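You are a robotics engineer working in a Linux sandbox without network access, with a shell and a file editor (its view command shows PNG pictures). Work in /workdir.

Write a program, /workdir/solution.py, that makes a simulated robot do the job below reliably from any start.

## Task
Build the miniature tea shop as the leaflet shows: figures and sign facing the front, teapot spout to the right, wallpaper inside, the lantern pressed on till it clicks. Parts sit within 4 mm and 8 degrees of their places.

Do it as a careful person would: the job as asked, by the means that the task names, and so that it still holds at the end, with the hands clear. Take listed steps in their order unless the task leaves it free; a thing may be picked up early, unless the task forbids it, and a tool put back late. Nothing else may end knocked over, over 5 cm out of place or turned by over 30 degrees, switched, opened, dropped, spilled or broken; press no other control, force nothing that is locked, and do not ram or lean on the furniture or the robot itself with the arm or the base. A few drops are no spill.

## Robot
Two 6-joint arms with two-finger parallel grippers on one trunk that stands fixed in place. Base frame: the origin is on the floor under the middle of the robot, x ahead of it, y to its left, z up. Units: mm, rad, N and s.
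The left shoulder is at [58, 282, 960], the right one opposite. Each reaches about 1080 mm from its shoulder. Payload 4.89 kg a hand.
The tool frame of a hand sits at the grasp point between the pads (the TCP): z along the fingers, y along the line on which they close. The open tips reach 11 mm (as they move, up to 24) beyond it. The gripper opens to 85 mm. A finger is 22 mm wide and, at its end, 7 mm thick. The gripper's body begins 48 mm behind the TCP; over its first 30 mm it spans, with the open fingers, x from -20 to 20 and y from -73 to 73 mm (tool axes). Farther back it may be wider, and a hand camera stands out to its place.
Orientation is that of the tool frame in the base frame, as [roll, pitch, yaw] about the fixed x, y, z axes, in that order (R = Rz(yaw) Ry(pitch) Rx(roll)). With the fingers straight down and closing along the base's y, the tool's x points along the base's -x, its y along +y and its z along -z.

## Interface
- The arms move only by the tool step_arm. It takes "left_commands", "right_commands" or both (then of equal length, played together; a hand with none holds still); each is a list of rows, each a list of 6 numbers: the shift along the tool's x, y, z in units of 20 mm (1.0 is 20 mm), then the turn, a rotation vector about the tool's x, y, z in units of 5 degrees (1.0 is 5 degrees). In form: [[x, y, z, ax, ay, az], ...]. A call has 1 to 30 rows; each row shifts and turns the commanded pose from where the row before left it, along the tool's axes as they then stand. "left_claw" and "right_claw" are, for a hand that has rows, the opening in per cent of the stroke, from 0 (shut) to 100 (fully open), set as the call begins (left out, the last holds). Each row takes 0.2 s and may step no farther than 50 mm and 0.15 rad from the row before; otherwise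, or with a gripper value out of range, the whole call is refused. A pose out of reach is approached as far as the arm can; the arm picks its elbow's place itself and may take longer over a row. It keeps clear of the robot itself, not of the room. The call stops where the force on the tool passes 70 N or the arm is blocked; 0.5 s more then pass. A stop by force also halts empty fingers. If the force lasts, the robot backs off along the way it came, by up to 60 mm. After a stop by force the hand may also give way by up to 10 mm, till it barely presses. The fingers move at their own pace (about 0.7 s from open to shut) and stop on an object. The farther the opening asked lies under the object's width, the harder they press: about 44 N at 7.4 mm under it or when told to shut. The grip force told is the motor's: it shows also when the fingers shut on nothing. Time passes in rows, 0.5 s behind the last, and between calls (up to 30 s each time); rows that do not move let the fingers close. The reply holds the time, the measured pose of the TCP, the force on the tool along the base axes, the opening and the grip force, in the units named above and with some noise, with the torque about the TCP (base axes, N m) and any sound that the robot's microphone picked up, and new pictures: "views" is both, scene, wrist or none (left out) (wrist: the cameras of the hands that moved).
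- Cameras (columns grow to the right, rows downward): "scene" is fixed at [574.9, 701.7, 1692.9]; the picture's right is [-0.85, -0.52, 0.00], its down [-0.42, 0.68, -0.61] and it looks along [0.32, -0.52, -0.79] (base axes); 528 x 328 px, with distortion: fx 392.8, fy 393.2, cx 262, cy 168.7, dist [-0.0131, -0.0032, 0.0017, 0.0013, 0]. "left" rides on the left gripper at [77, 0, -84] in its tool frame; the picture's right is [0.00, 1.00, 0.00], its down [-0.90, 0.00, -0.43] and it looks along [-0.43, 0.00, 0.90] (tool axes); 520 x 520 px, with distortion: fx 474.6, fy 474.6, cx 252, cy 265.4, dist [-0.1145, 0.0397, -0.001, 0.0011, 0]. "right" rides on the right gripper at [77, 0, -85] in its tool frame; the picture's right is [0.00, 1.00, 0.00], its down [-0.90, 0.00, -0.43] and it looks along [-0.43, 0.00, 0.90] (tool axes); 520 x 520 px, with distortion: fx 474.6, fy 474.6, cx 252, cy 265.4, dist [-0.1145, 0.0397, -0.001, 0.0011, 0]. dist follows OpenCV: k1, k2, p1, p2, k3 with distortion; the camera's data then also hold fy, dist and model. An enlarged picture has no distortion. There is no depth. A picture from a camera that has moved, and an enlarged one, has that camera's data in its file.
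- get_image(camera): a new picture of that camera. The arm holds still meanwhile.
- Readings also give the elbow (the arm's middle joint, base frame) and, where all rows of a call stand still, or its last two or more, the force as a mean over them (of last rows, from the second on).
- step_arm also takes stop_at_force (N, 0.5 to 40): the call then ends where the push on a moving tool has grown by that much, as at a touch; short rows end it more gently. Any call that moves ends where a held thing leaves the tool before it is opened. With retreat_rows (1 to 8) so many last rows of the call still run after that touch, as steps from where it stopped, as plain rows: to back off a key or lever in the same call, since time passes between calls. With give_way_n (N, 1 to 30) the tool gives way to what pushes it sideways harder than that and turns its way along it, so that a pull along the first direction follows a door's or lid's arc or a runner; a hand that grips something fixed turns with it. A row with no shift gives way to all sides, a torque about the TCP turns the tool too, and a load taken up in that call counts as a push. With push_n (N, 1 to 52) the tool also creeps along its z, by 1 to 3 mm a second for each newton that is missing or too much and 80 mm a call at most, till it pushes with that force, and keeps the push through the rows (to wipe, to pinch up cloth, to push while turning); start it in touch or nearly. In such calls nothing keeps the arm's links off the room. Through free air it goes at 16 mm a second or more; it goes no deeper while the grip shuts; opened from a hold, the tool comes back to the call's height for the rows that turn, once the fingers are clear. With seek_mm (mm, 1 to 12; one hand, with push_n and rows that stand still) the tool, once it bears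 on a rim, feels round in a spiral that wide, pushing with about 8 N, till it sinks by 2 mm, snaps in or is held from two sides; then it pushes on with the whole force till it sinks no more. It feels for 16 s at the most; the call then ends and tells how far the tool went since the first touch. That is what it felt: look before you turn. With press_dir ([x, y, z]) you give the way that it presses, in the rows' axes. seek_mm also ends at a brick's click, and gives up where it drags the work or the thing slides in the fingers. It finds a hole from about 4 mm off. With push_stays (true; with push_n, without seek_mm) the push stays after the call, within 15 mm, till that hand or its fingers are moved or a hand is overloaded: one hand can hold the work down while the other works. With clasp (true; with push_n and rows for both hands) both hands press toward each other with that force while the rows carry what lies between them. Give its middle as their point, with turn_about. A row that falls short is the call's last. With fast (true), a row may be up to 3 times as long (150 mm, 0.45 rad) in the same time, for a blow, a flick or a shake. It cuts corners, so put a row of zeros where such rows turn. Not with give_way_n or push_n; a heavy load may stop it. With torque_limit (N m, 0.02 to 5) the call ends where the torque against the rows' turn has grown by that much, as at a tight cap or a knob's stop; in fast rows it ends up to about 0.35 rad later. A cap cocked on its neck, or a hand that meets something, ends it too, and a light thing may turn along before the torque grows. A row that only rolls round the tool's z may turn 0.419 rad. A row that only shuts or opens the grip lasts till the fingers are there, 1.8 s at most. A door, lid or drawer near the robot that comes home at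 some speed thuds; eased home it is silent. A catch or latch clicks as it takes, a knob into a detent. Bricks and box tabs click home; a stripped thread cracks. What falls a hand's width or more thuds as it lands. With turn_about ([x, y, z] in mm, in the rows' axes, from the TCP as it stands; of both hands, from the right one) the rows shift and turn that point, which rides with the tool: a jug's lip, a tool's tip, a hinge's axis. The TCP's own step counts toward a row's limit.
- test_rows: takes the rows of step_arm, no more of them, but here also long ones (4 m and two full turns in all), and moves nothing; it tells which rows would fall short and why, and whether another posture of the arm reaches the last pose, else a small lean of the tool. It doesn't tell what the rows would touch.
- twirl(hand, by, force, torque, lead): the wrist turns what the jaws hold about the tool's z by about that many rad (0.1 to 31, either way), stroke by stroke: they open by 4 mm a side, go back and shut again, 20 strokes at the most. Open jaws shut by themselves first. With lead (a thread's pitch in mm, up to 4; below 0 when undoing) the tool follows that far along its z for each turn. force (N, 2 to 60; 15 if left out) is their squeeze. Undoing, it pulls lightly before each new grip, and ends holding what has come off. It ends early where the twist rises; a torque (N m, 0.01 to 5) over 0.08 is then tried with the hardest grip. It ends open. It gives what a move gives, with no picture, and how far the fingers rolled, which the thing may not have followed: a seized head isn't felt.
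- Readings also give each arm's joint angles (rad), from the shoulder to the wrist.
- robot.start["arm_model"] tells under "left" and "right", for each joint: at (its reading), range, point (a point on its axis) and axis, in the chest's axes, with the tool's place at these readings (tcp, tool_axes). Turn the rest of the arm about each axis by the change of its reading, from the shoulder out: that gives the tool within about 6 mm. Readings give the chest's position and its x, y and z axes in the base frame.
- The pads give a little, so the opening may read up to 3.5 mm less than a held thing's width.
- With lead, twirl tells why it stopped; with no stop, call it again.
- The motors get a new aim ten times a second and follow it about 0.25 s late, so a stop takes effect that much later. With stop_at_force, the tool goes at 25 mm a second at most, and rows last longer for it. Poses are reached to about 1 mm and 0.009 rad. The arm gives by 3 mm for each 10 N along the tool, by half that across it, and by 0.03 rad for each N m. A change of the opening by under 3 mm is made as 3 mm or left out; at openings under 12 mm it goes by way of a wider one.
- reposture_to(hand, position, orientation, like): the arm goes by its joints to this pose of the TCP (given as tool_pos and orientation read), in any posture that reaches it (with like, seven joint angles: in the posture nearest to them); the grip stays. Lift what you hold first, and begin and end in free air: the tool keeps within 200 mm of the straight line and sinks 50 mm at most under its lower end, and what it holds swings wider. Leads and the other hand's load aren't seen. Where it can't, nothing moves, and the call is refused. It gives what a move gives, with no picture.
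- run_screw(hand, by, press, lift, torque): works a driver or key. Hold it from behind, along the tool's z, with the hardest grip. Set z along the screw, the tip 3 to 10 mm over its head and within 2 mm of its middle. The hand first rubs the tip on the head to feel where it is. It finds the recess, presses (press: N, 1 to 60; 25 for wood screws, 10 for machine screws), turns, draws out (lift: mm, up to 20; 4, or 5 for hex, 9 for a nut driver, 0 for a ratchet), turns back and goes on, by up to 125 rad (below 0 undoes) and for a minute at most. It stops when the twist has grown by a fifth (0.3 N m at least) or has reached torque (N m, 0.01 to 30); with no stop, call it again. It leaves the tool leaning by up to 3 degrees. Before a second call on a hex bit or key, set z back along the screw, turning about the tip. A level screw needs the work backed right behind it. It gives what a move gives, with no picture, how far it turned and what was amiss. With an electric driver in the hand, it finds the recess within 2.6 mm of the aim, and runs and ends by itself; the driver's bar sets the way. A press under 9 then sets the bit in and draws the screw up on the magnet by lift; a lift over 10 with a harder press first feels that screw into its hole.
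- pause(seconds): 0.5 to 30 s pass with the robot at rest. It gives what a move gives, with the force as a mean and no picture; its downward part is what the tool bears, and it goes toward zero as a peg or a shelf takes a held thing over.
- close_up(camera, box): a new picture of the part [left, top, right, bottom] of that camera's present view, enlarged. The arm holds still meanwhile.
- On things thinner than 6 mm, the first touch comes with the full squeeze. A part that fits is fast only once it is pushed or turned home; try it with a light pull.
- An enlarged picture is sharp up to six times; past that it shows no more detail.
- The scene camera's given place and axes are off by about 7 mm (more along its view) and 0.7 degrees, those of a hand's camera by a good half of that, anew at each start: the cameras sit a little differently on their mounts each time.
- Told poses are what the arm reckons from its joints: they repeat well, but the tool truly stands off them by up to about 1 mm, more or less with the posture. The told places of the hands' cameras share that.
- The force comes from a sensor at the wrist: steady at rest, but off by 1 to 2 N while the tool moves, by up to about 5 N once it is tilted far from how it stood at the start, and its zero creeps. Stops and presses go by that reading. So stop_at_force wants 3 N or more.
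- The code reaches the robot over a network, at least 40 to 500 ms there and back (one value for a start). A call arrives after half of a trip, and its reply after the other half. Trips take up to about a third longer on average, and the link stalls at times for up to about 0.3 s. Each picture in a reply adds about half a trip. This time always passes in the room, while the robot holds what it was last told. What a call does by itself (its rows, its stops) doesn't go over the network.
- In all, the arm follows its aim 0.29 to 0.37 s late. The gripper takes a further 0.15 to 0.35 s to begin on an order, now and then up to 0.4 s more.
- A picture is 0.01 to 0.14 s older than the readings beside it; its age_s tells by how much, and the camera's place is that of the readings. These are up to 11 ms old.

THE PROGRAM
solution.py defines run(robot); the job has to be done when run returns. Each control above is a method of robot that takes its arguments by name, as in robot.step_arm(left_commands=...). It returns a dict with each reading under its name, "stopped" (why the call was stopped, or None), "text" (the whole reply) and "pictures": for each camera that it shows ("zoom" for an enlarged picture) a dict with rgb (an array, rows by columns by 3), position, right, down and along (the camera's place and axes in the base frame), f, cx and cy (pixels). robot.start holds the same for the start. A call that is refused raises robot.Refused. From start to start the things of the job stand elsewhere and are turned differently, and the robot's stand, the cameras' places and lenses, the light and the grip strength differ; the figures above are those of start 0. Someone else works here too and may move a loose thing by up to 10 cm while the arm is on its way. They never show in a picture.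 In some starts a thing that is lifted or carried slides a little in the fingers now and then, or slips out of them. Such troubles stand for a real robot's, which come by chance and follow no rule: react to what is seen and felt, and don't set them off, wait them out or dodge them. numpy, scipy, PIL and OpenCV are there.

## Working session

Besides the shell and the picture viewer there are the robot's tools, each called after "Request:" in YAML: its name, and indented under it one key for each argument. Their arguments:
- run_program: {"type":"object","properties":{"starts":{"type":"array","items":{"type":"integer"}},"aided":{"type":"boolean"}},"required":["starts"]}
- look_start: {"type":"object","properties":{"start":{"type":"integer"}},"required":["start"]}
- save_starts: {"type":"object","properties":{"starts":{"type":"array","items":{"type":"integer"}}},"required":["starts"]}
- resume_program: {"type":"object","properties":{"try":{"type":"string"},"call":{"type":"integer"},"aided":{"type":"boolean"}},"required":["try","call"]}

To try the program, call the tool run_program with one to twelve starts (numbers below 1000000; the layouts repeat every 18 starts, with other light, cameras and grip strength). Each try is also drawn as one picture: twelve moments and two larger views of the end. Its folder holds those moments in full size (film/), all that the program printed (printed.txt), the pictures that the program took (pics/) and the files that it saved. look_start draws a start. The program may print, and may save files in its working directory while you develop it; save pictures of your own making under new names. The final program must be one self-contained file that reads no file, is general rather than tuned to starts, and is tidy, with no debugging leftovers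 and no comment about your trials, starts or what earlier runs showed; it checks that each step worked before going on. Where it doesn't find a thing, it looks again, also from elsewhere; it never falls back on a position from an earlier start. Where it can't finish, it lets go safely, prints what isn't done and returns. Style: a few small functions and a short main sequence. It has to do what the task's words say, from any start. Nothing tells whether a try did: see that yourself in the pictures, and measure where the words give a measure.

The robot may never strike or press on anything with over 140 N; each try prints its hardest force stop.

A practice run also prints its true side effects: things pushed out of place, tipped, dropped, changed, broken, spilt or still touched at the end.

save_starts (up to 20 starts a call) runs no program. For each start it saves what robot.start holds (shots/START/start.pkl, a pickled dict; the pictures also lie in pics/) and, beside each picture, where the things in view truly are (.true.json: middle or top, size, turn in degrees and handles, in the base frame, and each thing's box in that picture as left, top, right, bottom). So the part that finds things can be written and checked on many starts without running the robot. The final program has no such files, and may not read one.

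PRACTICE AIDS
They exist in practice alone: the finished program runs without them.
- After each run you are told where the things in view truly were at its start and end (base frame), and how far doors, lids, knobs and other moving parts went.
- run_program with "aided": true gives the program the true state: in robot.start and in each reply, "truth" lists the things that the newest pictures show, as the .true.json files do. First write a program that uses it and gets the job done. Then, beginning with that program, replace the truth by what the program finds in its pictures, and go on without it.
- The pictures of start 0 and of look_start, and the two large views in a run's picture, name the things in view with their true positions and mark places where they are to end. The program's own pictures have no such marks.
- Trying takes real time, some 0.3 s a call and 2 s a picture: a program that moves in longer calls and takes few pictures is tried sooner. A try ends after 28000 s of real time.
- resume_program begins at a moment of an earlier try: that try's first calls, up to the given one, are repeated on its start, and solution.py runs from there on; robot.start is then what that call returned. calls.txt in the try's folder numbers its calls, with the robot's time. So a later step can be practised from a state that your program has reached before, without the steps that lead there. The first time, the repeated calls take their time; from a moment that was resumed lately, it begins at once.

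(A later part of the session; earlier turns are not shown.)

```bash
cd /workdir; cat src/25_search.py src/30_arm.py src/40_plan.py
```

```text
def colour_share(sights, pieces, at):
    """The share of a model's visible pixels that have about the expected colour."""
    agreement = [np.zeros(1)]
    for view, others in sights:
        own = outlines(view, pieces, at)
        labels, tones = paint(own + others)
        mine = (labels >= 0) & (labels < len(own)) & view.shown
        expected = tones[labels[mine]]
        play = 0.12 + 0.4 * np.linalg.norm(expected - TONES['table'], axis=1)
        agreement.append(np.exp(-((view.raw_tones[mine] - view.eye.cast - expected) ** 2).sum(1) / play ** 2))
    return np.concatenate(agreement).mean()


@dataclass
class Fit:
    """Where a model fits, how well (0 to 1), and on how many edge points."""
    at: np.ndarray
    merit: float
    count: int


def fit_upright(sights, thing, at, play=10.0):
    """Fits a thing that stands on something level."""
    turn = 0 if SYMMETRY[thing.kind] == 0 else 1.5 * play
    at, share, count = fit(sights, thing.pieces, at, (play, play, 0, 0, 0, turn))
    return Fit(at, share * colour_share(sights, thing.pieces, at) * min(count / 25, 1), count)


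def table_map(views, colours, height):
    """The table from above at this height: positive where the colours show, negative where the table does."""
    grid = np.array([[CELL, 0, AREA[0][0]], [0, CELL, AREA[1][0]], [0, 0, TABLE + height], [0, 0, 1]])
    size = tuple(int((high - low) / CELL) for low, high in AREA)
    total = 0
    for view in views:
        tones = view.raw_tones - view.eye.cast
        width = np.clip(0.6 * np.linalg.norm(TONES[colours[0]] - TONES['table']), 0.1, 0.3)
        likeness = [np.exp(-((tones - TONES[name]) ** 2).sum(2) / width ** 2) for name in ('table', *colours)]
        clear = cv2.erode((view.shown & (paint(scenery(view, []))[0] < 0)).astype(np.float32), np.ones((15, 15)))
        lens = np.array([[view.f, 0, SIDE / 2], [0, view.f, SIDE / 2], [0, 0, 1]])
        total += cv2.warpPerspective(np.dstack([(np.max(likeness[1:], 0) - likeness[0]) * clear, clear]),
                                     lens @ inv(view.camera)[:3] @ grid, size,
                                     flags=cv2.INTER_LINEAR | cv2.WARP_INVERSE_MAP)
    return total[..., 0] / np.maximum(total[..., 1], 1)


def candidates(views, kind, count):
    """The likeliest places of a kind of thing, by the colour and the outline of its top."""
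    colours, height, *half = TOPS[kind]
    evidence = table_map(views, colours, height)
    rim = 6 + half[0] / 15
    span = int((np.hypot(half[0], half[-1]) + rim) / CELL) + 2
    x, y = np.meshgrid(*[np.arange(-span, span + 1) * CELL] * 2)
    yaws, scores = np.arange(0, 180, 250 / half[0]) if len(half) == 2 else [0], []
    for yaw in yaws:
        c, s = np.cos(np.radians(yaw)), np.sin(np.radians(yaw))
        outside = (np.maximum(abs(c * x + s * y) - half[0], abs(c * y - s * x) - half[1]) if len(half) == 2
                   else np.hypot(x, y) - half[0])
        inner, outer = outside < 0, (outside >= 0) & (outside < rim)
        scores.append(cv2.filter2D(evidence, -1, inner / inner.sum() - 0.7 * outer / outer.sum(),
                                   borderType=cv2.BORDER_CONSTANT))
    best, which, places = np.max(scores, 0), np.argmax(scores, 0), []
    for _ in range(count):
        row, column = np.unravel_index(best.argmax(), best.shape)
        places.append(place(AREA[0][0] + column * CELL, AREA[1][0] + row * CELL, TABLE - FOOT.get(kind, 0),
                            yaws[which[row, column]]))
        cv2.circle(best, (int(column), int(row)), int(max(half[-1] / 2, 25) / CELL), -9, -1)
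    return places


def fit_any_way_round(sights, thing, *places):
    """The best fit at these places, over the ways in which the thing may be turned."""
    turns = [0] if SYMMETRY[thing.kind] < 360 else range(0, 360, 180 if len(TOPS[thing.kind]) == 4 else 30)
    origin = place(y=-60 if thing.kind == 'full rack' else 0)  # a full rack is spotted by its long wall
    fits = [fit_upright(sights, thing, at @ place(yaw=turn) @ origin) for at in places for turn in turns]
    return max(fits, key=lambda found: found.merit * found.count)


def detect(views, sought, known):
    """Seeks things on the table among the known ones, and gives each that it finds its place."""
    sights, fits, kinds = [(view, scenery(view, known)) for view in views], [], [thing.kind for thing in sought]
    for kind in sorted(set(kinds)):
        for at in candidates(views, kind, 2 + kinds.count(kind)):
            fits.append((kind, fit_any_way_round(sights, Thing(kind), at)))
    for kind, found in sorted(fits, key=lambda entry: -entry[1].merit):
        taken = any(np.linalg.norm((thing.at - found.at)[:2, 3]) < 20 for thing in known + sought if thing.known)
        waiting = [thing for thing in sought if thing.kind == kind and not thing.known]
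        if found.merit > CONVINCING and waiting and not taken:
            waiting[0].at = found.at


def learn_cast(eye, views):
    """The table fills most of these views, and its colour is known."""
    eye.cast = np.median(np.vstack([view.raw_tones[view.shown][::7] for view in views]), 0) - TONES['table']


def learn_mount(eye, views, floor, offsets=(0,)):
    """Finds how the camera sits from views of the chequered floor, which may show off by the offsets.

    Returns the floor's place.
    """
    pieces, matched = MODELS['floor'], []
    starts = [floor @ place(x, y) for x, y in product(offsets, repeat=2)]
    for view in views:
        sights = [(view, scenery(view, []))]
        at, share, _ = max((fit(sights, pieces, start, (8, 8, 5, 1, 1, 2)) for start in starts), key=lambda f: f[2])
        if share > 0.6:
            matched.append((view, match_edges(view, pieces, at, sights[0][1], 2)))
    if len(matched) < 3:
        raise Trouble('the floor does not show well enough to check the camera')

    def errors(values):
        at = floor @ place(*values[6:9], values[9])
        return np.concatenate([misses(view, m, at, view.told @ twist(values[:6])) for view, m in matched]
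                              + [values[:9] / (1, 1, 1, 0.2, 0.2, 0.2, 99, 99, 0.05)])

    values = least_squares(errors, least_squares(errors, np.zeros(10)).x, loss='soft_l1', f_scale=0.4).x
    eye.mount = twist(values[:6])
    return floor @ place(*values[6:8], 0, values[9])


# ---------------------------------------------------------------- arms

DOWN = place(pitch=180)
STROKE = 85.0
STILL = [0.0] * 6


def hand_pose(x, y, z, yaw, tilt, roll=0.0):
    """Fingers down and camera toward -x, then tilted about the closing line (tips toward +x), then turned."""
    return place(x, y, z, yaw, -tilt, roll) @ DOWN


def posture(side, poses):
    """For tool poses: the spare reach, the wrist's bend, the last joint's angle and the arm's bearing."""
    mirror = np.array([1, side, 1])
    axes = poses[:, :3, :3] * mirror * mirror[:, None]
    wrist = poses[:, :3, 3] * mirror - (60, 420, 960) - 242 * axes[:, :, 2]
    bearing = np.arctan2(wrist[:, 1], wrist[:, 0]) + np.arcsin(134 / np.hypot(wrist[:, 0], wrist[:, 1]).clip(134))
    ahead = np.c_[np.cos(bearing), np.sin(bearing), 0 * bearing]
    link = np.cross(axes[:, :, 2], np.cross((0, 0, 1), ahead))
    bend = np.linalg.norm(link, axis=1)
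    link /= bend[:, None]
    end = wrist - 100 * link
    roll = np.arctan2(-(link * axes[:, :, 1]).sum(1), -(link * axes[:, :, 0]).sum(1))
    return 817 - np.hypot((end * ahead).sum(1), end[:, 2]), bend, roll, bearing


def reachable(side, poses, spare=8.0, roll_limit=2.92):
    reach, bend, roll, _ = posture(side, np.reshape(poses, (-1, 4, 4)))
    return (reach > spare) & (reach < 600) & (bend > 0.35) & (np.abs(roll) < roll_limit)


class Arm:
    def __init__(self, robot, name):
        self.robot, self.name, self.side = robot, name, 1 if name == 'left' else -1
        self.eye, self.reply, self.base = Eye(), robot.start, np.array([60.0, 420.0 * self.side])
        self.aim, self.heard = self.tool, []

    def reading(self, name):
        return np.array(self.reply[f'{self.name}_{name}'], float)

    @property
    def tool(self):
        roll, pitch, yaw = np.degrees(self.reading('orientation'))
        return place(*self.reading('tool_pos'), yaw, pitch, roll)

    @property
    def opening(self):
        return float(self.reading('opening'))

    def send(self, rows, opening=None, **options):
        """Plays the rows. Returns why they were stopped, or None."""
        if opening is not None:
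            options[f'{self.name}_claw'] = float(np.clip(100 * opening / STROKE, 0, 100))
        for first in range(0, len(rows), 30):
            self.reply = self.robot.step_arm(**{f'{self.name}_commands': rows[first:first + 30]}, **options)
            self.heard += [line for line in self.reply['text'].splitlines() if 'heard' in line]
            if self.reply['stopped']:
                break
        return self.reply['stopped']

    def follow(self, poses, **options):
        poses = [self.aim] + list(poses)
        rows = [(untwist(inv(a) @ b) / (20, 20, 20, 5, 5, 5)).tolist() for a, b in zip(poses, poses[1:])]
        stopped = self.send(rows + [STILL], **options)
        self.aim = self.tool if stopped or np.linalg.norm((self.tool - poses[-1])[:3, 3]) > 5 else poses[-1]
        return stopped

    def coordinates(self, pose):
        """The arguments of hand_pose, with the yaw counted as far round as the last joint has to turn."""
        roll, pitch, yaw = Rotation.from_matrix((pose @ DOWN)[:3, :3]).as_euler('xyz', degrees=True)
        _, _, last, bearing = posture(self.side, pose[None])
        about = self.side * np.degrees(last + bearing)[0]
        return np.r_[pose[:3, 3], about + wrap(yaw - about), -pitch, roll]

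    def path(self, corners, step):
        """Poses along straight lines between poses, drawn in toward the shoulder where the reach ends."""
        corners, poses = [self.coordinates(corner) for corner in corners], []
        for a, b in zip(corners, corners[1:]):
            count = int(max(np.linalg.norm((b - a)[:3]) / step, np.linalg.norm((b - a)[3:]) / 7)) + 1
            poses += [hand_pose(*point) for point in np.linspace(a, b, count + 1)[1:]]
        poses = np.array(poses)
        for _ in range(3):
            inward = self.base - poses[:, :2, 3]
            lack = (3 - posture(self.side, poses)[0]).clip(0)
            poses[:, :2, 3] += inward * (lack / np.linalg.norm(inward, axis=1))[:, None]
        return poses

    def go(self, goal, step=30.0, **options):
        return self.follow(self.path([self.aim, goal], step), **options)

    def settle(self, goal, points=((0, 0, 0),), tolerance=0.6, tries=3):
        """Nudges the hand until the points, given in the tool's frame, are as near as that to where they belong."""
        for _ in range(tries):
            if np.linalg.norm(apply(self.tool, points) - apply(goal, points), axis=1).max() < tolerance:
                break
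            self.aim = goal @ twist(0.6 * untwist(inv(goal) @ self.tool))
            self.go(goal)

    def lift(self, height, **options):
        return self.go(raised(self.aim, height), **options)

    def press(self, force, **options):
        """Pushes straight down."""
        self.send([STILL] * 4, push_n=force, press_dir=(-self.aim[2, :3]).tolist(), **options)
        self.aim = self.tool

    def grip(self, opening):
        self.send([STILL] * 3, opening)

    def look(self):
        picture = self.robot.get_image(camera=self.name)['pictures'][self.name]
        return View(picture, self.eye, self.tool, self.opening)


# ---------------------------------------------------------------- planning

HOVER = 60.0  # how far over a grip or a seat the hand stops to look
ROOM = ((200, 1400), (-900, 1000))  # the part of the room that the height map covers
CAMERA, SIGHT = np.array([77, 0, -84.5]), np.array([-0.43, 0, 0.903])  # in the tool's frame
TILTS = (0, 12, -12, 20, -20, 28, -28, 35, -35, 42, -42)


@dataclass
class Hold:
    """A way to hold a thing: its width there, the pads' contact in it, and how far from the tips that lies."""
    width: float
    z: float
    depth: float
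    yaws: tuple = tuple(range(0, 360, 10))
    spots: tuple = ((0, 0),)
    lowest: float = 2.5  # the least height of the pads
    cost: float = 0.0


ALONG, ACROSS = (0, 180), (90, 270)  # yaws at which the fingers close along a thing's y, and along its x


def near(yaws, spread):
    return tuple((yaw + turn) % 360 for turn in sorted(range(-spread, spread + 1, 10), key=abs) for yaw in yaws)


def head_holds(z):
    return [Hold(36, z, 8, near(ACROSS, 20)), Hold(36, z, 8, near(ACROSS, 50), cost=1)]


ROUGH = 6  # the cost of a hold that serves only to bring a thing nearer
HOLDS = {
    'urn': [Hold(30, 30, 12)], 'cat': head_holds(38), 'rabbit': head_holds(38), 'frog': head_holds(37),
    'dresser': [Hold(52, 58, 14, ACROSS), Hold(24, 58, 14, ALONG)],
    'counter': [Hold(32, 26, 8, ALONG, tuple((x, 0) for x in (0, -30, 30, -36, 36, -42, 42))),
                Hold(8, 36, 4, spots=((-38, 0), (38, 0)), lowest=32.5, cost=ROUGH)],
    'cake': [Hold(26, 10, 7)], 'stool': [Hold(26, 10, 7)], 'table': [Hold(44, 32, 8)],
    'teapot': [Hold(24, 10, 7, near(ALONG, 10)), Hold(24, 10, 7, near(ALONG, 40), cost=1)],
    'plant pot': [Hold(32, 20, 8)], 'lamp post': [Hold(17, 65, 10)], 'bush': [Hold(34, 9, 6)],
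    'lantern': [Hold(28, 11, 7)], 'long wall': [Hold(8, 114, 14, ALONG, tuple((x, 0) for x in range(-40, 41, 20)))],
    'short wall': [Hold(8, 120, 14, ALONG)], 'sign': [Hold(5, 35, 9, ALONG)],
    'awning': [Hold(52, 6, 4.5, ALONG, lowest=2)],
    'floor': [Hold(8, 6, 4.5, ALONG, ((0, 6),), 2), Hold(40, 6, 4.5, ACROSS, ((0, 6),), 2, cost=0.3)]}


@dataclass
class Plan:
    """Who takes a thing how, and where it goes; grip is the tool's place in the thing's frame."""
    cost: float
    arm: Arm
    width: float
    grip: np.ndarray
    goal: np.ndarray


@lru_cache(None)
def grips(kind):
    """For each hold of a kind: its width, and the tool's places in the thing's frame with their costs."""
    result = []
    for hold in HOLDS[kind]:
        tip, poses, costs = tip_reach(hold.width), [], []
        for spot, yaw, tilt in product(hold.spots, hold.yaws, TILTS):
            pose = hand_pose(*spot, hold.z, yaw, tilt) @ place(-np.clip(tilt / 5, -6, 6), 0, hold.depth - tip)
            poses.append(raised(pose, max(0, hold.lowest - apply(pose, [(-11, 0, tip), (11, 0, tip)])[:, 2].min())))
            costs.append(hold.cost + abs(spot[0]) / 60 + (tilt / 32) ** 2 + 0.3 * (tilt > 0))
        result.append((hold.width, np.array(poses), np.array(costs)))
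    return result


def crust(xs, ys, zs, step):
    """Points on the faces of a box."""
    grid = np.array(list(product(*(np.linspace(*ends, int(abs(ends[1] - ends[0]) / step) + 2)
                                   for ends in (xs, ys, zs)))))
    return grid[np.isin(grid[:, 0], xs) | np.isin(grid[:, 2], zs[1:])]


@lru_cache(None)
def hand_points(opening):
    """Points on the fingers, the gripper, its camera and the wrist, in the tool's frame."""
    half, tip = opening / 2, tip_reach(opening)
    finger = np.vstack([crust((-11, 11), (half, half + 7), (tip - 37, tip), 6),
                        crust((-7, 7), (half + 10, half + 13), (tip - 37, tip - 6), 7),
                        crust((-14, 14), (half, half + 32), (tip - 52, tip - 41), 8),
                        crust((-14, 14), (half + 24, half + 44), (-78, tip - 56), 9)])
    return np.vstack([finger, finger * (1, -1, 1), crust((-20, 20), (-40, 40), (-100, -48), 10),
                      crust((-54, -29), (-18, 18), (-122, -85), 10), crust((62, 100), (-24, 24), (-119, -83), 10),
                      *(ring(radius, z, count=20) for radius, z in ((40, -103), (42, -135), (48, -170), (75, -242)))])


@lru_cache(None)
def corners_of(kind):
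    points = np.vstack([piece.points for piece in MODELS[kind]])
    return points[ConvexHull(points).vertices]


def footprint(thing):
    return outline_of(apply(thing.at, corners_of(thing.kind))[:, :2])


def foot_of(kind):
    """The ends of a thing's foot, or its middle if it is round."""
    half = 0 if SYMMETRY[kind] == 0 else corners_of(kind)[:, 0].max()
    return np.array([(-half, 0, 0), (half, 0, 0)])


def footprint_shift(thing, goal):
    """How far a thing's corners are from where they would be at the goal."""
    return np.linalg.norm(apply(thing.at, corners_of(thing.kind)) - apply(goal, corners_of(thing.kind)), axis=1).max()


def stages(start, goal, count):
    """Level places from start to goal."""
    turn = wrap(yaw_of(goal) - yaw_of(start))
    return [place(*part * (goal - start)[:2, 3]) @ start @ place(yaw=part * turn) for part in np.linspace(0, 1, count)]


def swept(slab, goal, margin):
    return outline_of(*(footprint(Thing(slab.kind, at)) for at in stages(slab.at, goal, 4)), margin=margin)


def outline_of(*polygons, margin=0.0):
    """The convex outline around the polygons."""
    points = np.vstack(polygons)[:, None] + ring(margin, 0, count=12 if margin else 1)[:, :2]
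    return cv2.convexHull(points.reshape(-1, 2).astype(np.float32))[:, 0]


def overlap(a, b):
    return cv2.intersectConvexConvex(a, b)[0] > 0


def distance_to(polygon, point):
    """Negative inside."""
    return -cv2.pointPolygonTest(polygon, (float(point[0]), float(point[1])), True)


def underside(thing):
    """Points along a thing's footprint, at the height of its lowest point."""
    corners = footprint(thing)
    rim = np.vstack([np.linspace(a, b, int(np.linalg.norm(b - a) / 8) + 2)
                     for a, b in zip(corners, np.roll(corners, 1, 0))])
    lowest = apply(thing.at, corners_of(thing.kind))[:, 2].min()
    return np.c_[rim, np.full(len(rim), lowest)]


class Terrain:
    """The height of what stands on the table, widened by several margins.

    If wary, it allows for a loose part anywhere, and for a leaflet that stands well forward.
    """
    MARGINS = (1, 2, 4, 14)

    def __init__(self, things, wary=False):
        self.corner = np.array(ROOM)[:, 0]
        heights = np.full(np.ptp(ROOM, axis=1)[::-1], TABLE, np.float32)
        heights += (2.5 * (np.arange(*ROOM[0]) - (1040 if wary else 1115))).clip(0, 280)  # the leaflet
        bodies = [apply(thing.at, piece.points) for thing in things for piece in thing.pieces if not piece.normal]
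        for points in sorted(bodies, key=lambda points: points[:, 2].max()):
            hull = cv2.convexHull(np.round((points[:, :2] - self.corner) * 16).astype(np.int32))
            cv2.fillConvexPoly(heights, hull, float(points[:, 2].max()), shift=4)
        heights = heights.clip(TABLE + 75 * wary)
        self.maps = [cv2.dilate(heights, cv2.getStructuringElement(cv2.MORPH_ELLIPSE, (2 * margin + 1,) * 2))
                     for margin in self.MARGINS]

    def depths(self, poses, points):
        """For each margin and pose: how deep the points dip into the terrain."""
        spots = poses[:, :3, :3] @ points.T + poses[:, :3, 3:]
        x, y = (np.clip(spots[:, i] - ROOM[i][0] + 0.5, 0, ROOM[i][1] - ROOM[i][0] - 1).astype(int) for i in (0, 1))
        return np.array([(heights[y, x] - spots[:, 2]).max(1) for heights in self.maps])

    def costs(self, arm, poses, openings, rise=HOVER):
        """The cost of each tool pose: infinite where the arm does not reach or the hand has no room."""
        costs, able = np.full(len(poses), np.inf), reachable(arm.side, poses) & reachable(arm.side, raised(poses, rise))
        if able.any():
            tight = self.depths(poses[able], np.vstack([hand_points(opening) for opening in openings])) > -1
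            spare = posture(arm.side, raised(poses[able], rise))[0]
            costs[able] = np.where(tight[0], np.inf, 1.5 * tight[1] + 0.7 * tight[2] + (30 - spare).clip(0) / 40)
        return costs


def best_plan(arms, thing, goal, before, after, rise=HOVER):
    """The cheapest way to take a thing from its place to the goal in one grip, or None."""
    plans, symmetry = [], SYMMETRY[thing.kind]
    for arm, (width, poses, costs) in product(arms, grips(thing.kind)):
        taking = costs + before.costs(arm, thing.at @ poses, (width + 12,))
        if np.isinf(taking).all():
            continue
        goals = [goal, goal @ place(yaw=180)] if symmetry == 180 else [goal]
        for end in goals:
            putting = after.costs(arm, end @ poses, (width, width + 8), rise)
            partners = np.arange(len(poses))
            if symmetry == 0:
                alike = np.abs(poses[:, None, 2] - poses[None, :, 2]).max(2) < 1e-6
                partners = np.where(alike, putting, np.inf).argmin(1)
                putting = np.where(alike, putting, np.inf).min(1)
            best = np.argmin(taking + putting)
            plans.append(Plan((taking + putting)[best], arm, width, poses[best],
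                              end @ poses[partners[best]] @ inv(poses[best])))
    return min((plan for plan in plans if plan.cost < np.inf), key=lambda plan: plan.cost, default=None)


def reach_cost(arm, kind, *places):
    """The cost of the best grip that serves at and over all these places of a thing, by the arm's reach alone."""
    best = np.inf
    for _, poses, costs in grips(kind):
        able = [reachable(arm.side, raised(at @ poses, rise), 18, 2.8) for at in places for rise in (0, HOVER)]
        best = min(best, costs[np.all(able, 0)].min(initial=np.inf))
    return best


def viewpoint(arm, target, distance, yaws, tilts, terrain):
    """The first pose with these tilts and yaws from which the arm's camera looks at the target, or None."""
    aim = place(*-(CAMERA + distance * SIGHT))
    poses = np.array([hand_pose(*target, yaw, tilt) @ aim for tilt in tilts for yaw in yaws])
    able = reachable(arm.side, poses, 15) & (terrain.depths(poses, hand_points(60))[-1] < -15)
    return poses[able.argmax()] if able.any() else None
```

```bash
cd /workdir; sed -n 1,290p src/50_shop.py
```

```text
# ---------------------------------------------------------------- the job

@dataclass
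class Step:
    """A part and its seat on the floor or the awning.

    engage is how far it slides on; rise, how high it comes in; berth, how far in front of the seat it comes down.
    """
    kind: str
    seat: np.ndarray
    engage: float = 9.0
    rise: float = HOVER
    berth: float = 0.0
    on: str = 'floor'


FURNISHINGS = [
    Step('urn', place(80, 54)), Step('cat', place(0, 52)), Step('dresser', place(-78, 55)),
    Step('counter', place(0, 6)), Step('cake', place(38, 6, 31)), Step('teapot', place(-38, 6, 31)),
    Step('stool', place(-108, -60)), Step('table', place(-62, -60)), Step('stool', place(-16, -60)),
    Step('frog', place(-108, -60, 18)), Step('rabbit', place(-16, -60, 18)),
    Step('plant pot', place(52, -64)), Step('lamp post', place(112, -64)),
    Step('bush', place(52, -64, 31)), Step('lantern', place(112, -64, 67))]
WALLS = [Step('long wall', place(0, 82, -14), 14, 100), Step('short wall', place(-126, 42, -14, 90), 14, 100, 20),
         Step('short wall', place(126, 42, -14, -90), 14, 100, 20)]
AWNING, SIGN = Step('awning', place(0, 42, 112), 10, 40), Step('sign', place(0, 0, -2), 12, 40, on='awning')
SURVEY = {'right': ((860, -390, 540, 155, -25), (860, -130, 540, 175, -25), (950, -200, 480, 10, 12)),
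          'left': ((860, 450, 540, -150, -25), (860, 170, 540, -170, -25), (960, 380, 520, 0, 20))}
TRIES = 6
DROPS = (0, 5, 10, 15)  # how far a thing may have slid down between the pads
ROLLING = ('cat', 'frog', 'rabbit', 'teapot')  # what has a front and may roll between the pads


@dataclass
class Load:
    """A thing in a hand: its place in the tool's frame, and where a free fit to the hand's picture puts it."""
    thing: Thing
    held: np.ndarray
    seen: np.ndarray


class Workshop:
    def __init__(self, robot):
        self.right, self.left = self.arms = Arm(robot, 'right'), Arm(robot, 'left')
        self.floor, self.rack = Thing('floor'), Thing('rack')
        self.things = ([self.floor, self.rack] + [Thing(step.kind) for step in FURNISHINGS + [AWNING]]
                       + [Thing(kind, place(x, y, -RACK_SLOT), self.rack) for kind, x, y in RACKED])
        self.fitted, self.table = [], None

    def others(self, *but):
        return [thing for thing in self.things if thing.known and thing not in but]

    def loose(self, *kinds):
        """The parts that are not yet in the shop, of these kinds or of all."""
        return [thing for thing in self.things[2:] if thing not in self.fitted and (thing.kind in kinds or not kinds)]

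    def support(self, step):
        return next(thing for thing in self.things if thing.kind == step.on)

    # ---- moving about

    def travel(self, arm, goal, load=None, opening=None):
        """Goes up, across everything on the table, and down."""
        points, carried = hand_points(round(arm.opening if opening is None else opening)), load and load.thing
        if load:
            points = np.vstack([points, apply(inv(arm.tool), underside(Thing(carried.kind, arm.tool @ load.held)))])
        level = max(arm.aim[2, 3], goal[2, 3])
        ends = [raised(pose, level - pose[2, 3]) for pose in (arm.aim, goal)]
        dip = Terrain(self.others(carried), wary=True).depths(arm.path(ends, 8), points)[-1].max()
        up, over = (raised(pose, max(0, dip + (25 if load else 15))) for pose in ends)
        stopped = arm.follow(arm.path([arm.aim, up, up, over, over, over if load else goal], 35), opening=opening)
        if load and not stopped and np.linalg.norm((arm.tool - over)[:3, 3]) < 100:
            stopped = arm.go(goal, step=10, stop_at_force=7)
        if stopped:
            raise Trouble(f'the {arm.name} hand was stopped on its way ({stopped})')
        if np.linalg.norm((arm.tool - goal)[:3, 3]) > 10:
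            raise Blocked(f'the {arm.name} hand did not get through')

    def park(self, arm):
        pose = hand_pose(480, 560 * arm.side, 1080, 0, 0)
        if np.linalg.norm((arm.tool - pose)[:3, 3]) > 20:
            self.travel(arm, pose)

    def partner(self, arm):
        return self.left if arm is self.right else self.right

    def nearest_arm(self, point):
        return min(self.arms, key=lambda arm: np.linalg.norm(arm.base - point[:2]))

    # ---- looking

    def sights(self, views, thing):
        return [(view, scenery(view, self.others(thing))) for view in views]

    def views_of(self, arm, target, distance, yaws, count, tilt=0, aside=False):
        """Up to count pictures of a point, with the hand near the first of the yaws that the arm can manage.

        With aside the other hand stays over the point, and this one has to keep its tilt.
        """
        if not aside:
            self.park(self.partner(arm))
        terrain = Terrain(self.others())
        tilts = sorted(TILTS + (50, 58), key=lambda other: abs(other - tilt))[:3 if aside else None]
        poses = [viewpoint(arm, target, distance, near([yaw * arm.side], 20), tilts, terrain) for yaw in yaws]
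        views = []
        for pose in sorted([pose for pose in poses if pose is not None][:count], key=lambda p: arm.coordinates(p)[3]):
            with suppress(Blocked):
                self.travel(arm, pose, opening=STROKE)
                views.append(arm.look())
        if aside:
            self.park(arm)
        return views

    def overview(self, arm):
        self.park(self.partner(arm))
        views = []
        for x, y, distance, yaw, tilt in SURVEY[arm.name]:
            self.travel(arm, hand_pose(x, y, TABLE, yaw, tilt) @ place(*-(CAMERA + distance * SIGHT)), opening=STROKE)
            views.append(arm.look())
        learn_cast(arm.eye, views[:2])
        return views

    def seek(self, things, views):
        """Finds those of the things whose places are not known, from closer by if the views do not show them."""
        for spot in [None] + [(x, y, TABLE) for y in (-380, -130, 120, 400) for x in (730, 950)]:
            missing = [thing for thing in things if not thing.known and not thing.base]
            if spot and missing:
                views = self.views_of(self.nearest_arm(spot), spot, 380, (0, -150, -60, 60), 2)
            full = Thing('full rack')
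            if self.rack in missing and len(self.loose(*SUNK)) == len(RACKED):
                missing[missing.index(self.rack)] = full
            detect(views, missing, self.others())
            self.rack.local = full.local if full.known else self.rack.local
        missing = [thing.kind for thing in things if not thing.known]
        if missing:
            raise Trouble(f'not found: {", ".join(missing)}')

    def survey(self):
        """Finds the floor, checks both cameras on it, and then finds all else."""
        views = self.overview(self.right) + self.overview(self.left)
        self.seek([self.floor], views)
        for arm in (self.left, self.right):
            far = self.views_of(arm, self.floor.at[:3, 3], 330, (20, -70, -165, 90, -115), 3)
            self.floor.at = learn_mount(arm.eye, far, self.floor.at, (-9, 0, 9))
            close = self.views_of(arm, self.floor.at[:3, 3], 190, (0, -90, -170, 80, -45, -130), 4)
            self.floor.at = learn_mount(arm.eye, far + close, self.floor.at)
            views += far
        self.seek(self.things, views)
        for thing in self.loose(*SUNK):
            thing.at = fit_any_way_round(self.sights(views, thing), thing, thing.at).at
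        self.table = outline_of(*map(footprint, self.things))

    def take_stock(self):
        """Looks the table over and finds whatever is no longer where it was."""
        views = self.overview(self.right) + self.overview(self.left)
        if self.floor.known:  # its chequer fits in more than one place
            places = [self.floor.at] + candidates(views, 'floor', 1)
            self.floor.at = fit_any_way_round(self.sights(views, self.floor), self.floor, *places).at
        for thing in [self.rack] + self.loose():
            if thing.known and not self.refit(thing, views) and not thing.base:
                thing.local = None
        self.seek(self.things, views)

    def refit(self, thing, views):
        """Corrects a thing's place by the views. Tells whether it is there."""
        found = fit_upright(self.sights(views, thing), thing, thing.at, 4)
        if found.merit > PLAUSIBLE:
            thing.at = found.at
        return found.merit > PLAUSIBLE

    def study(self, thing):
        """Looks at a thing from several sides to tell just where it is and which way it faces."""
        middle = apply(thing.at, corners_of(thing.kind).mean(0))
        distance = 150 + 2 * np.linalg.norm(np.ptp(corners_of(thing.kind), axis=0)) ** 0.85
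        tilt = 20 if thing.kind == 'dresser' else 0  # its shelves do not show from above
        views = self.views_of(self.nearest_arm(middle), middle, distance, (0, -120, 120, -180, -60, 60), 3, tilt)
        if thing.base and views:
            self.refit(thing.base, views)
            for view in views:
                self.anchor(view, thing.base, thing.base.at, self.others(thing.base))
        sights = self.sights(views, thing)
        found = views and fit_any_way_round(sights, thing, thing.at)
        if not found or found.merit < PLAUSIBLE:
            thing.local = thing.base = None
            raise Trouble(f'the {thing.kind} is not where it should be')
        thing.at = fit(sights, thing.pieces, found.at, (2, 2, 3, 0.7, 2, 2))[0] if thing.base else found.at
        for part in self.loose():
            if part.base is thing:
                self.refit(part, views)

    def orient(self, thing):
        """Makes sure which way a part on the table faces, where that matters."""
        if SYMMETRY[thing.kind] == 360 and not thing.base:
            self.study(thing)

    def locate(self, view, support, others):
        """The place at which the floor, the rack or the awning shows in a view."""
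        at, share, _ = fit([(view, scenery(view, others))], support.pieces, support.at, (3, 3, 1, 0.15, 0.15, 1))
        if share < 0.45:
            raise Trouble(f'the {support.kind} is not where it was')
        return at

    def anchor(self, view, support, at, others):
        """Shifts a view's camera so that the support shows at the given place."""
        view.told = at @ inv(self.locate(view, support, others)) @ view.told

    # ---- taking and putting

    def seize(self, thing, plan):
        """Closes the fingers on a thing where it stands."""
        arm, planned = plan.arm, thing.at
        self.park(self.partner(arm))
        self.travel(arm, raised(planned @ plan.grip, HOVER), opening=plan.width + 12)
        if not self.refit(thing, [arm.look()]) or np.linalg.norm((thing.at - planned)[:2, 3]) > 6:
            raise Trouble(f'the {thing.kind} is not where it was')
        pose = thing.at @ plan.grip
        arm.go(raised(pose, 35))
        if arm.go(pose, step=5, stop_at_force=6):
            raise Trouble(f'something is in the way to the {thing.kind}')
        arm.settle(pose)
        arm.grip(0)
        if not holds(plan):
            self.let_go(plan)
            raise Trouble(f'the fingers did not close on the {thing.kind}')

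    def in_hand(self, views, tool, thing, held, drops=DROPS):
        """Fits a thing that may have slid between the pads. Returns its place in the tool's frame."""
        sights = [(view, scenery(view, self.others(thing), behind=True)) for view in views]
        pieces, pivot = MODELS[thing.kind], upright(tool, tool[2, 3])
        freedom, fits = (3, 0.4, 3, 0.15, 3, 4 if thing.kind in ROLLING else 0.25), []
        for drop, way in product(drops, {(0, 0, -1), tuple(tool[:3, 2].round(1))}):
            at, share, _ = fit(sights, pieces, place(*np.multiply(drop, way)) @ tool @ held, freedom, pivot)
            fits.append((share * colour_share(sights, pieces, at) * (1 if drop else 1.1), at))
        return inv(tool) @ max(fits, key=lambda entry: entry[0])[1]

    def take(self, thing, plan):
        """Lifts a thing, and notes how it sits in the fingers."""
        arm = plan.arm
        self.seize(thing, plan)
        view = arm.look()
        squared = twist(untwist(inv(arm.tool) @ thing.at @ plan.grip) * (1, 0, 1, 0, 1, 0)) @ inv(plan.grip)
        sights = [(view, scenery(view, self.others(thing), behind=True))]
        turn = 4 * (SYMMETRY[thing.kind] > 0)
        held = inv(arm.tool) @ fit(sights, thing.pieces, arm.tool @ squared, (1.5, 1.5, 0, 0, 0, turn))[0]
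        load = Load(thing, held, self.in_hand([view], arm.tool, thing, held, (0,)))
        if arm.lift(16, step=4) or arm.lift(HOVER - 16, step=15) or not holds(plan):
            raise Trouble(f'the {thing.kind} slipped out of the fingers')
        return load

    def inspect(self, arm, load, support, from_aside):
        """Checks on the load, which may have slid, and on what it is to stand on. Returns the latter's place."""
        view, thing = arm.look(), load.thing
        carried = Thing(thing.kind, arm.tool @ load.held)
        around = self.others(support, thing) + [carried]
        at = self.locate(view, support, around)
        support.at = upright(at, support.at[2, 3])
        if thing.kind not in SUNK:  # the hand's own camera sees a wall or the sign only edge-on
            seen = self.in_hand([view], arm.tool, thing, load.seen)
            if not sits(thing.kind, seen, load.seen, 1.8, 3):
                load.held, load.seen = seen @ inv(load.seen) @ load.held, seen
        if from_aside or thing.kind in SUNK:
            other, middle = self.partner(arm), apply(carried.at, corners_of(thing.kind).mean(0) / 2)
            yaws = sorted((-45, -10, -80), key=lambda yaw: -abs(wrap(yaw * other.side - yaw_of(carried.at), 180)))
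            views = self.views_of(other, middle, 400, yaws, 2, 35, aside=True)
            for side in views:
                self.anchor(side, support, at, around)
            load.held = self.in_hand(views, arm.tool, thing, load.held) if views else load.held
        return at

    def lower(self, arm, load, goal, engage):
        """Slides the load onto its seat, feeling for it if need be. Tells whether it got there."""
        pose = goal @ inv(load.held)
        if not arm.go(raised(pose, engage + 3), step=10, stop_at_force=7):
            arm.settle(raised(pose, engage + 3), apply(load.held, foot_of(load.thing.kind)))
            arm.go(raised(pose, -2), step=1.5, stop_at_force=7)
        if engage and arm.tool[2, 3] - pose[2, 3] > 3:
            arm.press(10, seek_mm=4)
        return arm.tool[2, 3] - pose[2, 3] < (4.5 if engage else 20)

    def let_go(self, plan):
        plan.arm.grip(plan.width + 8)
        plan.arm.lift(20, step=7)
        plan.arm.lift(HOVER - 20)

    def deliver(self, load, plan, goal, support=None, engage=0.0, berth=0.0):
        """Brings the load to the goal, which lies on the table or on a support."""
        arm, seat = plan.arm, support and inv(support.at) @ goal
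        hover = support.at @ place(y=-berth) @ seat if support else goal
        self.travel(arm, raised(hover @ inv(load.held), engage + 24), load)
        for again in range(3):
```

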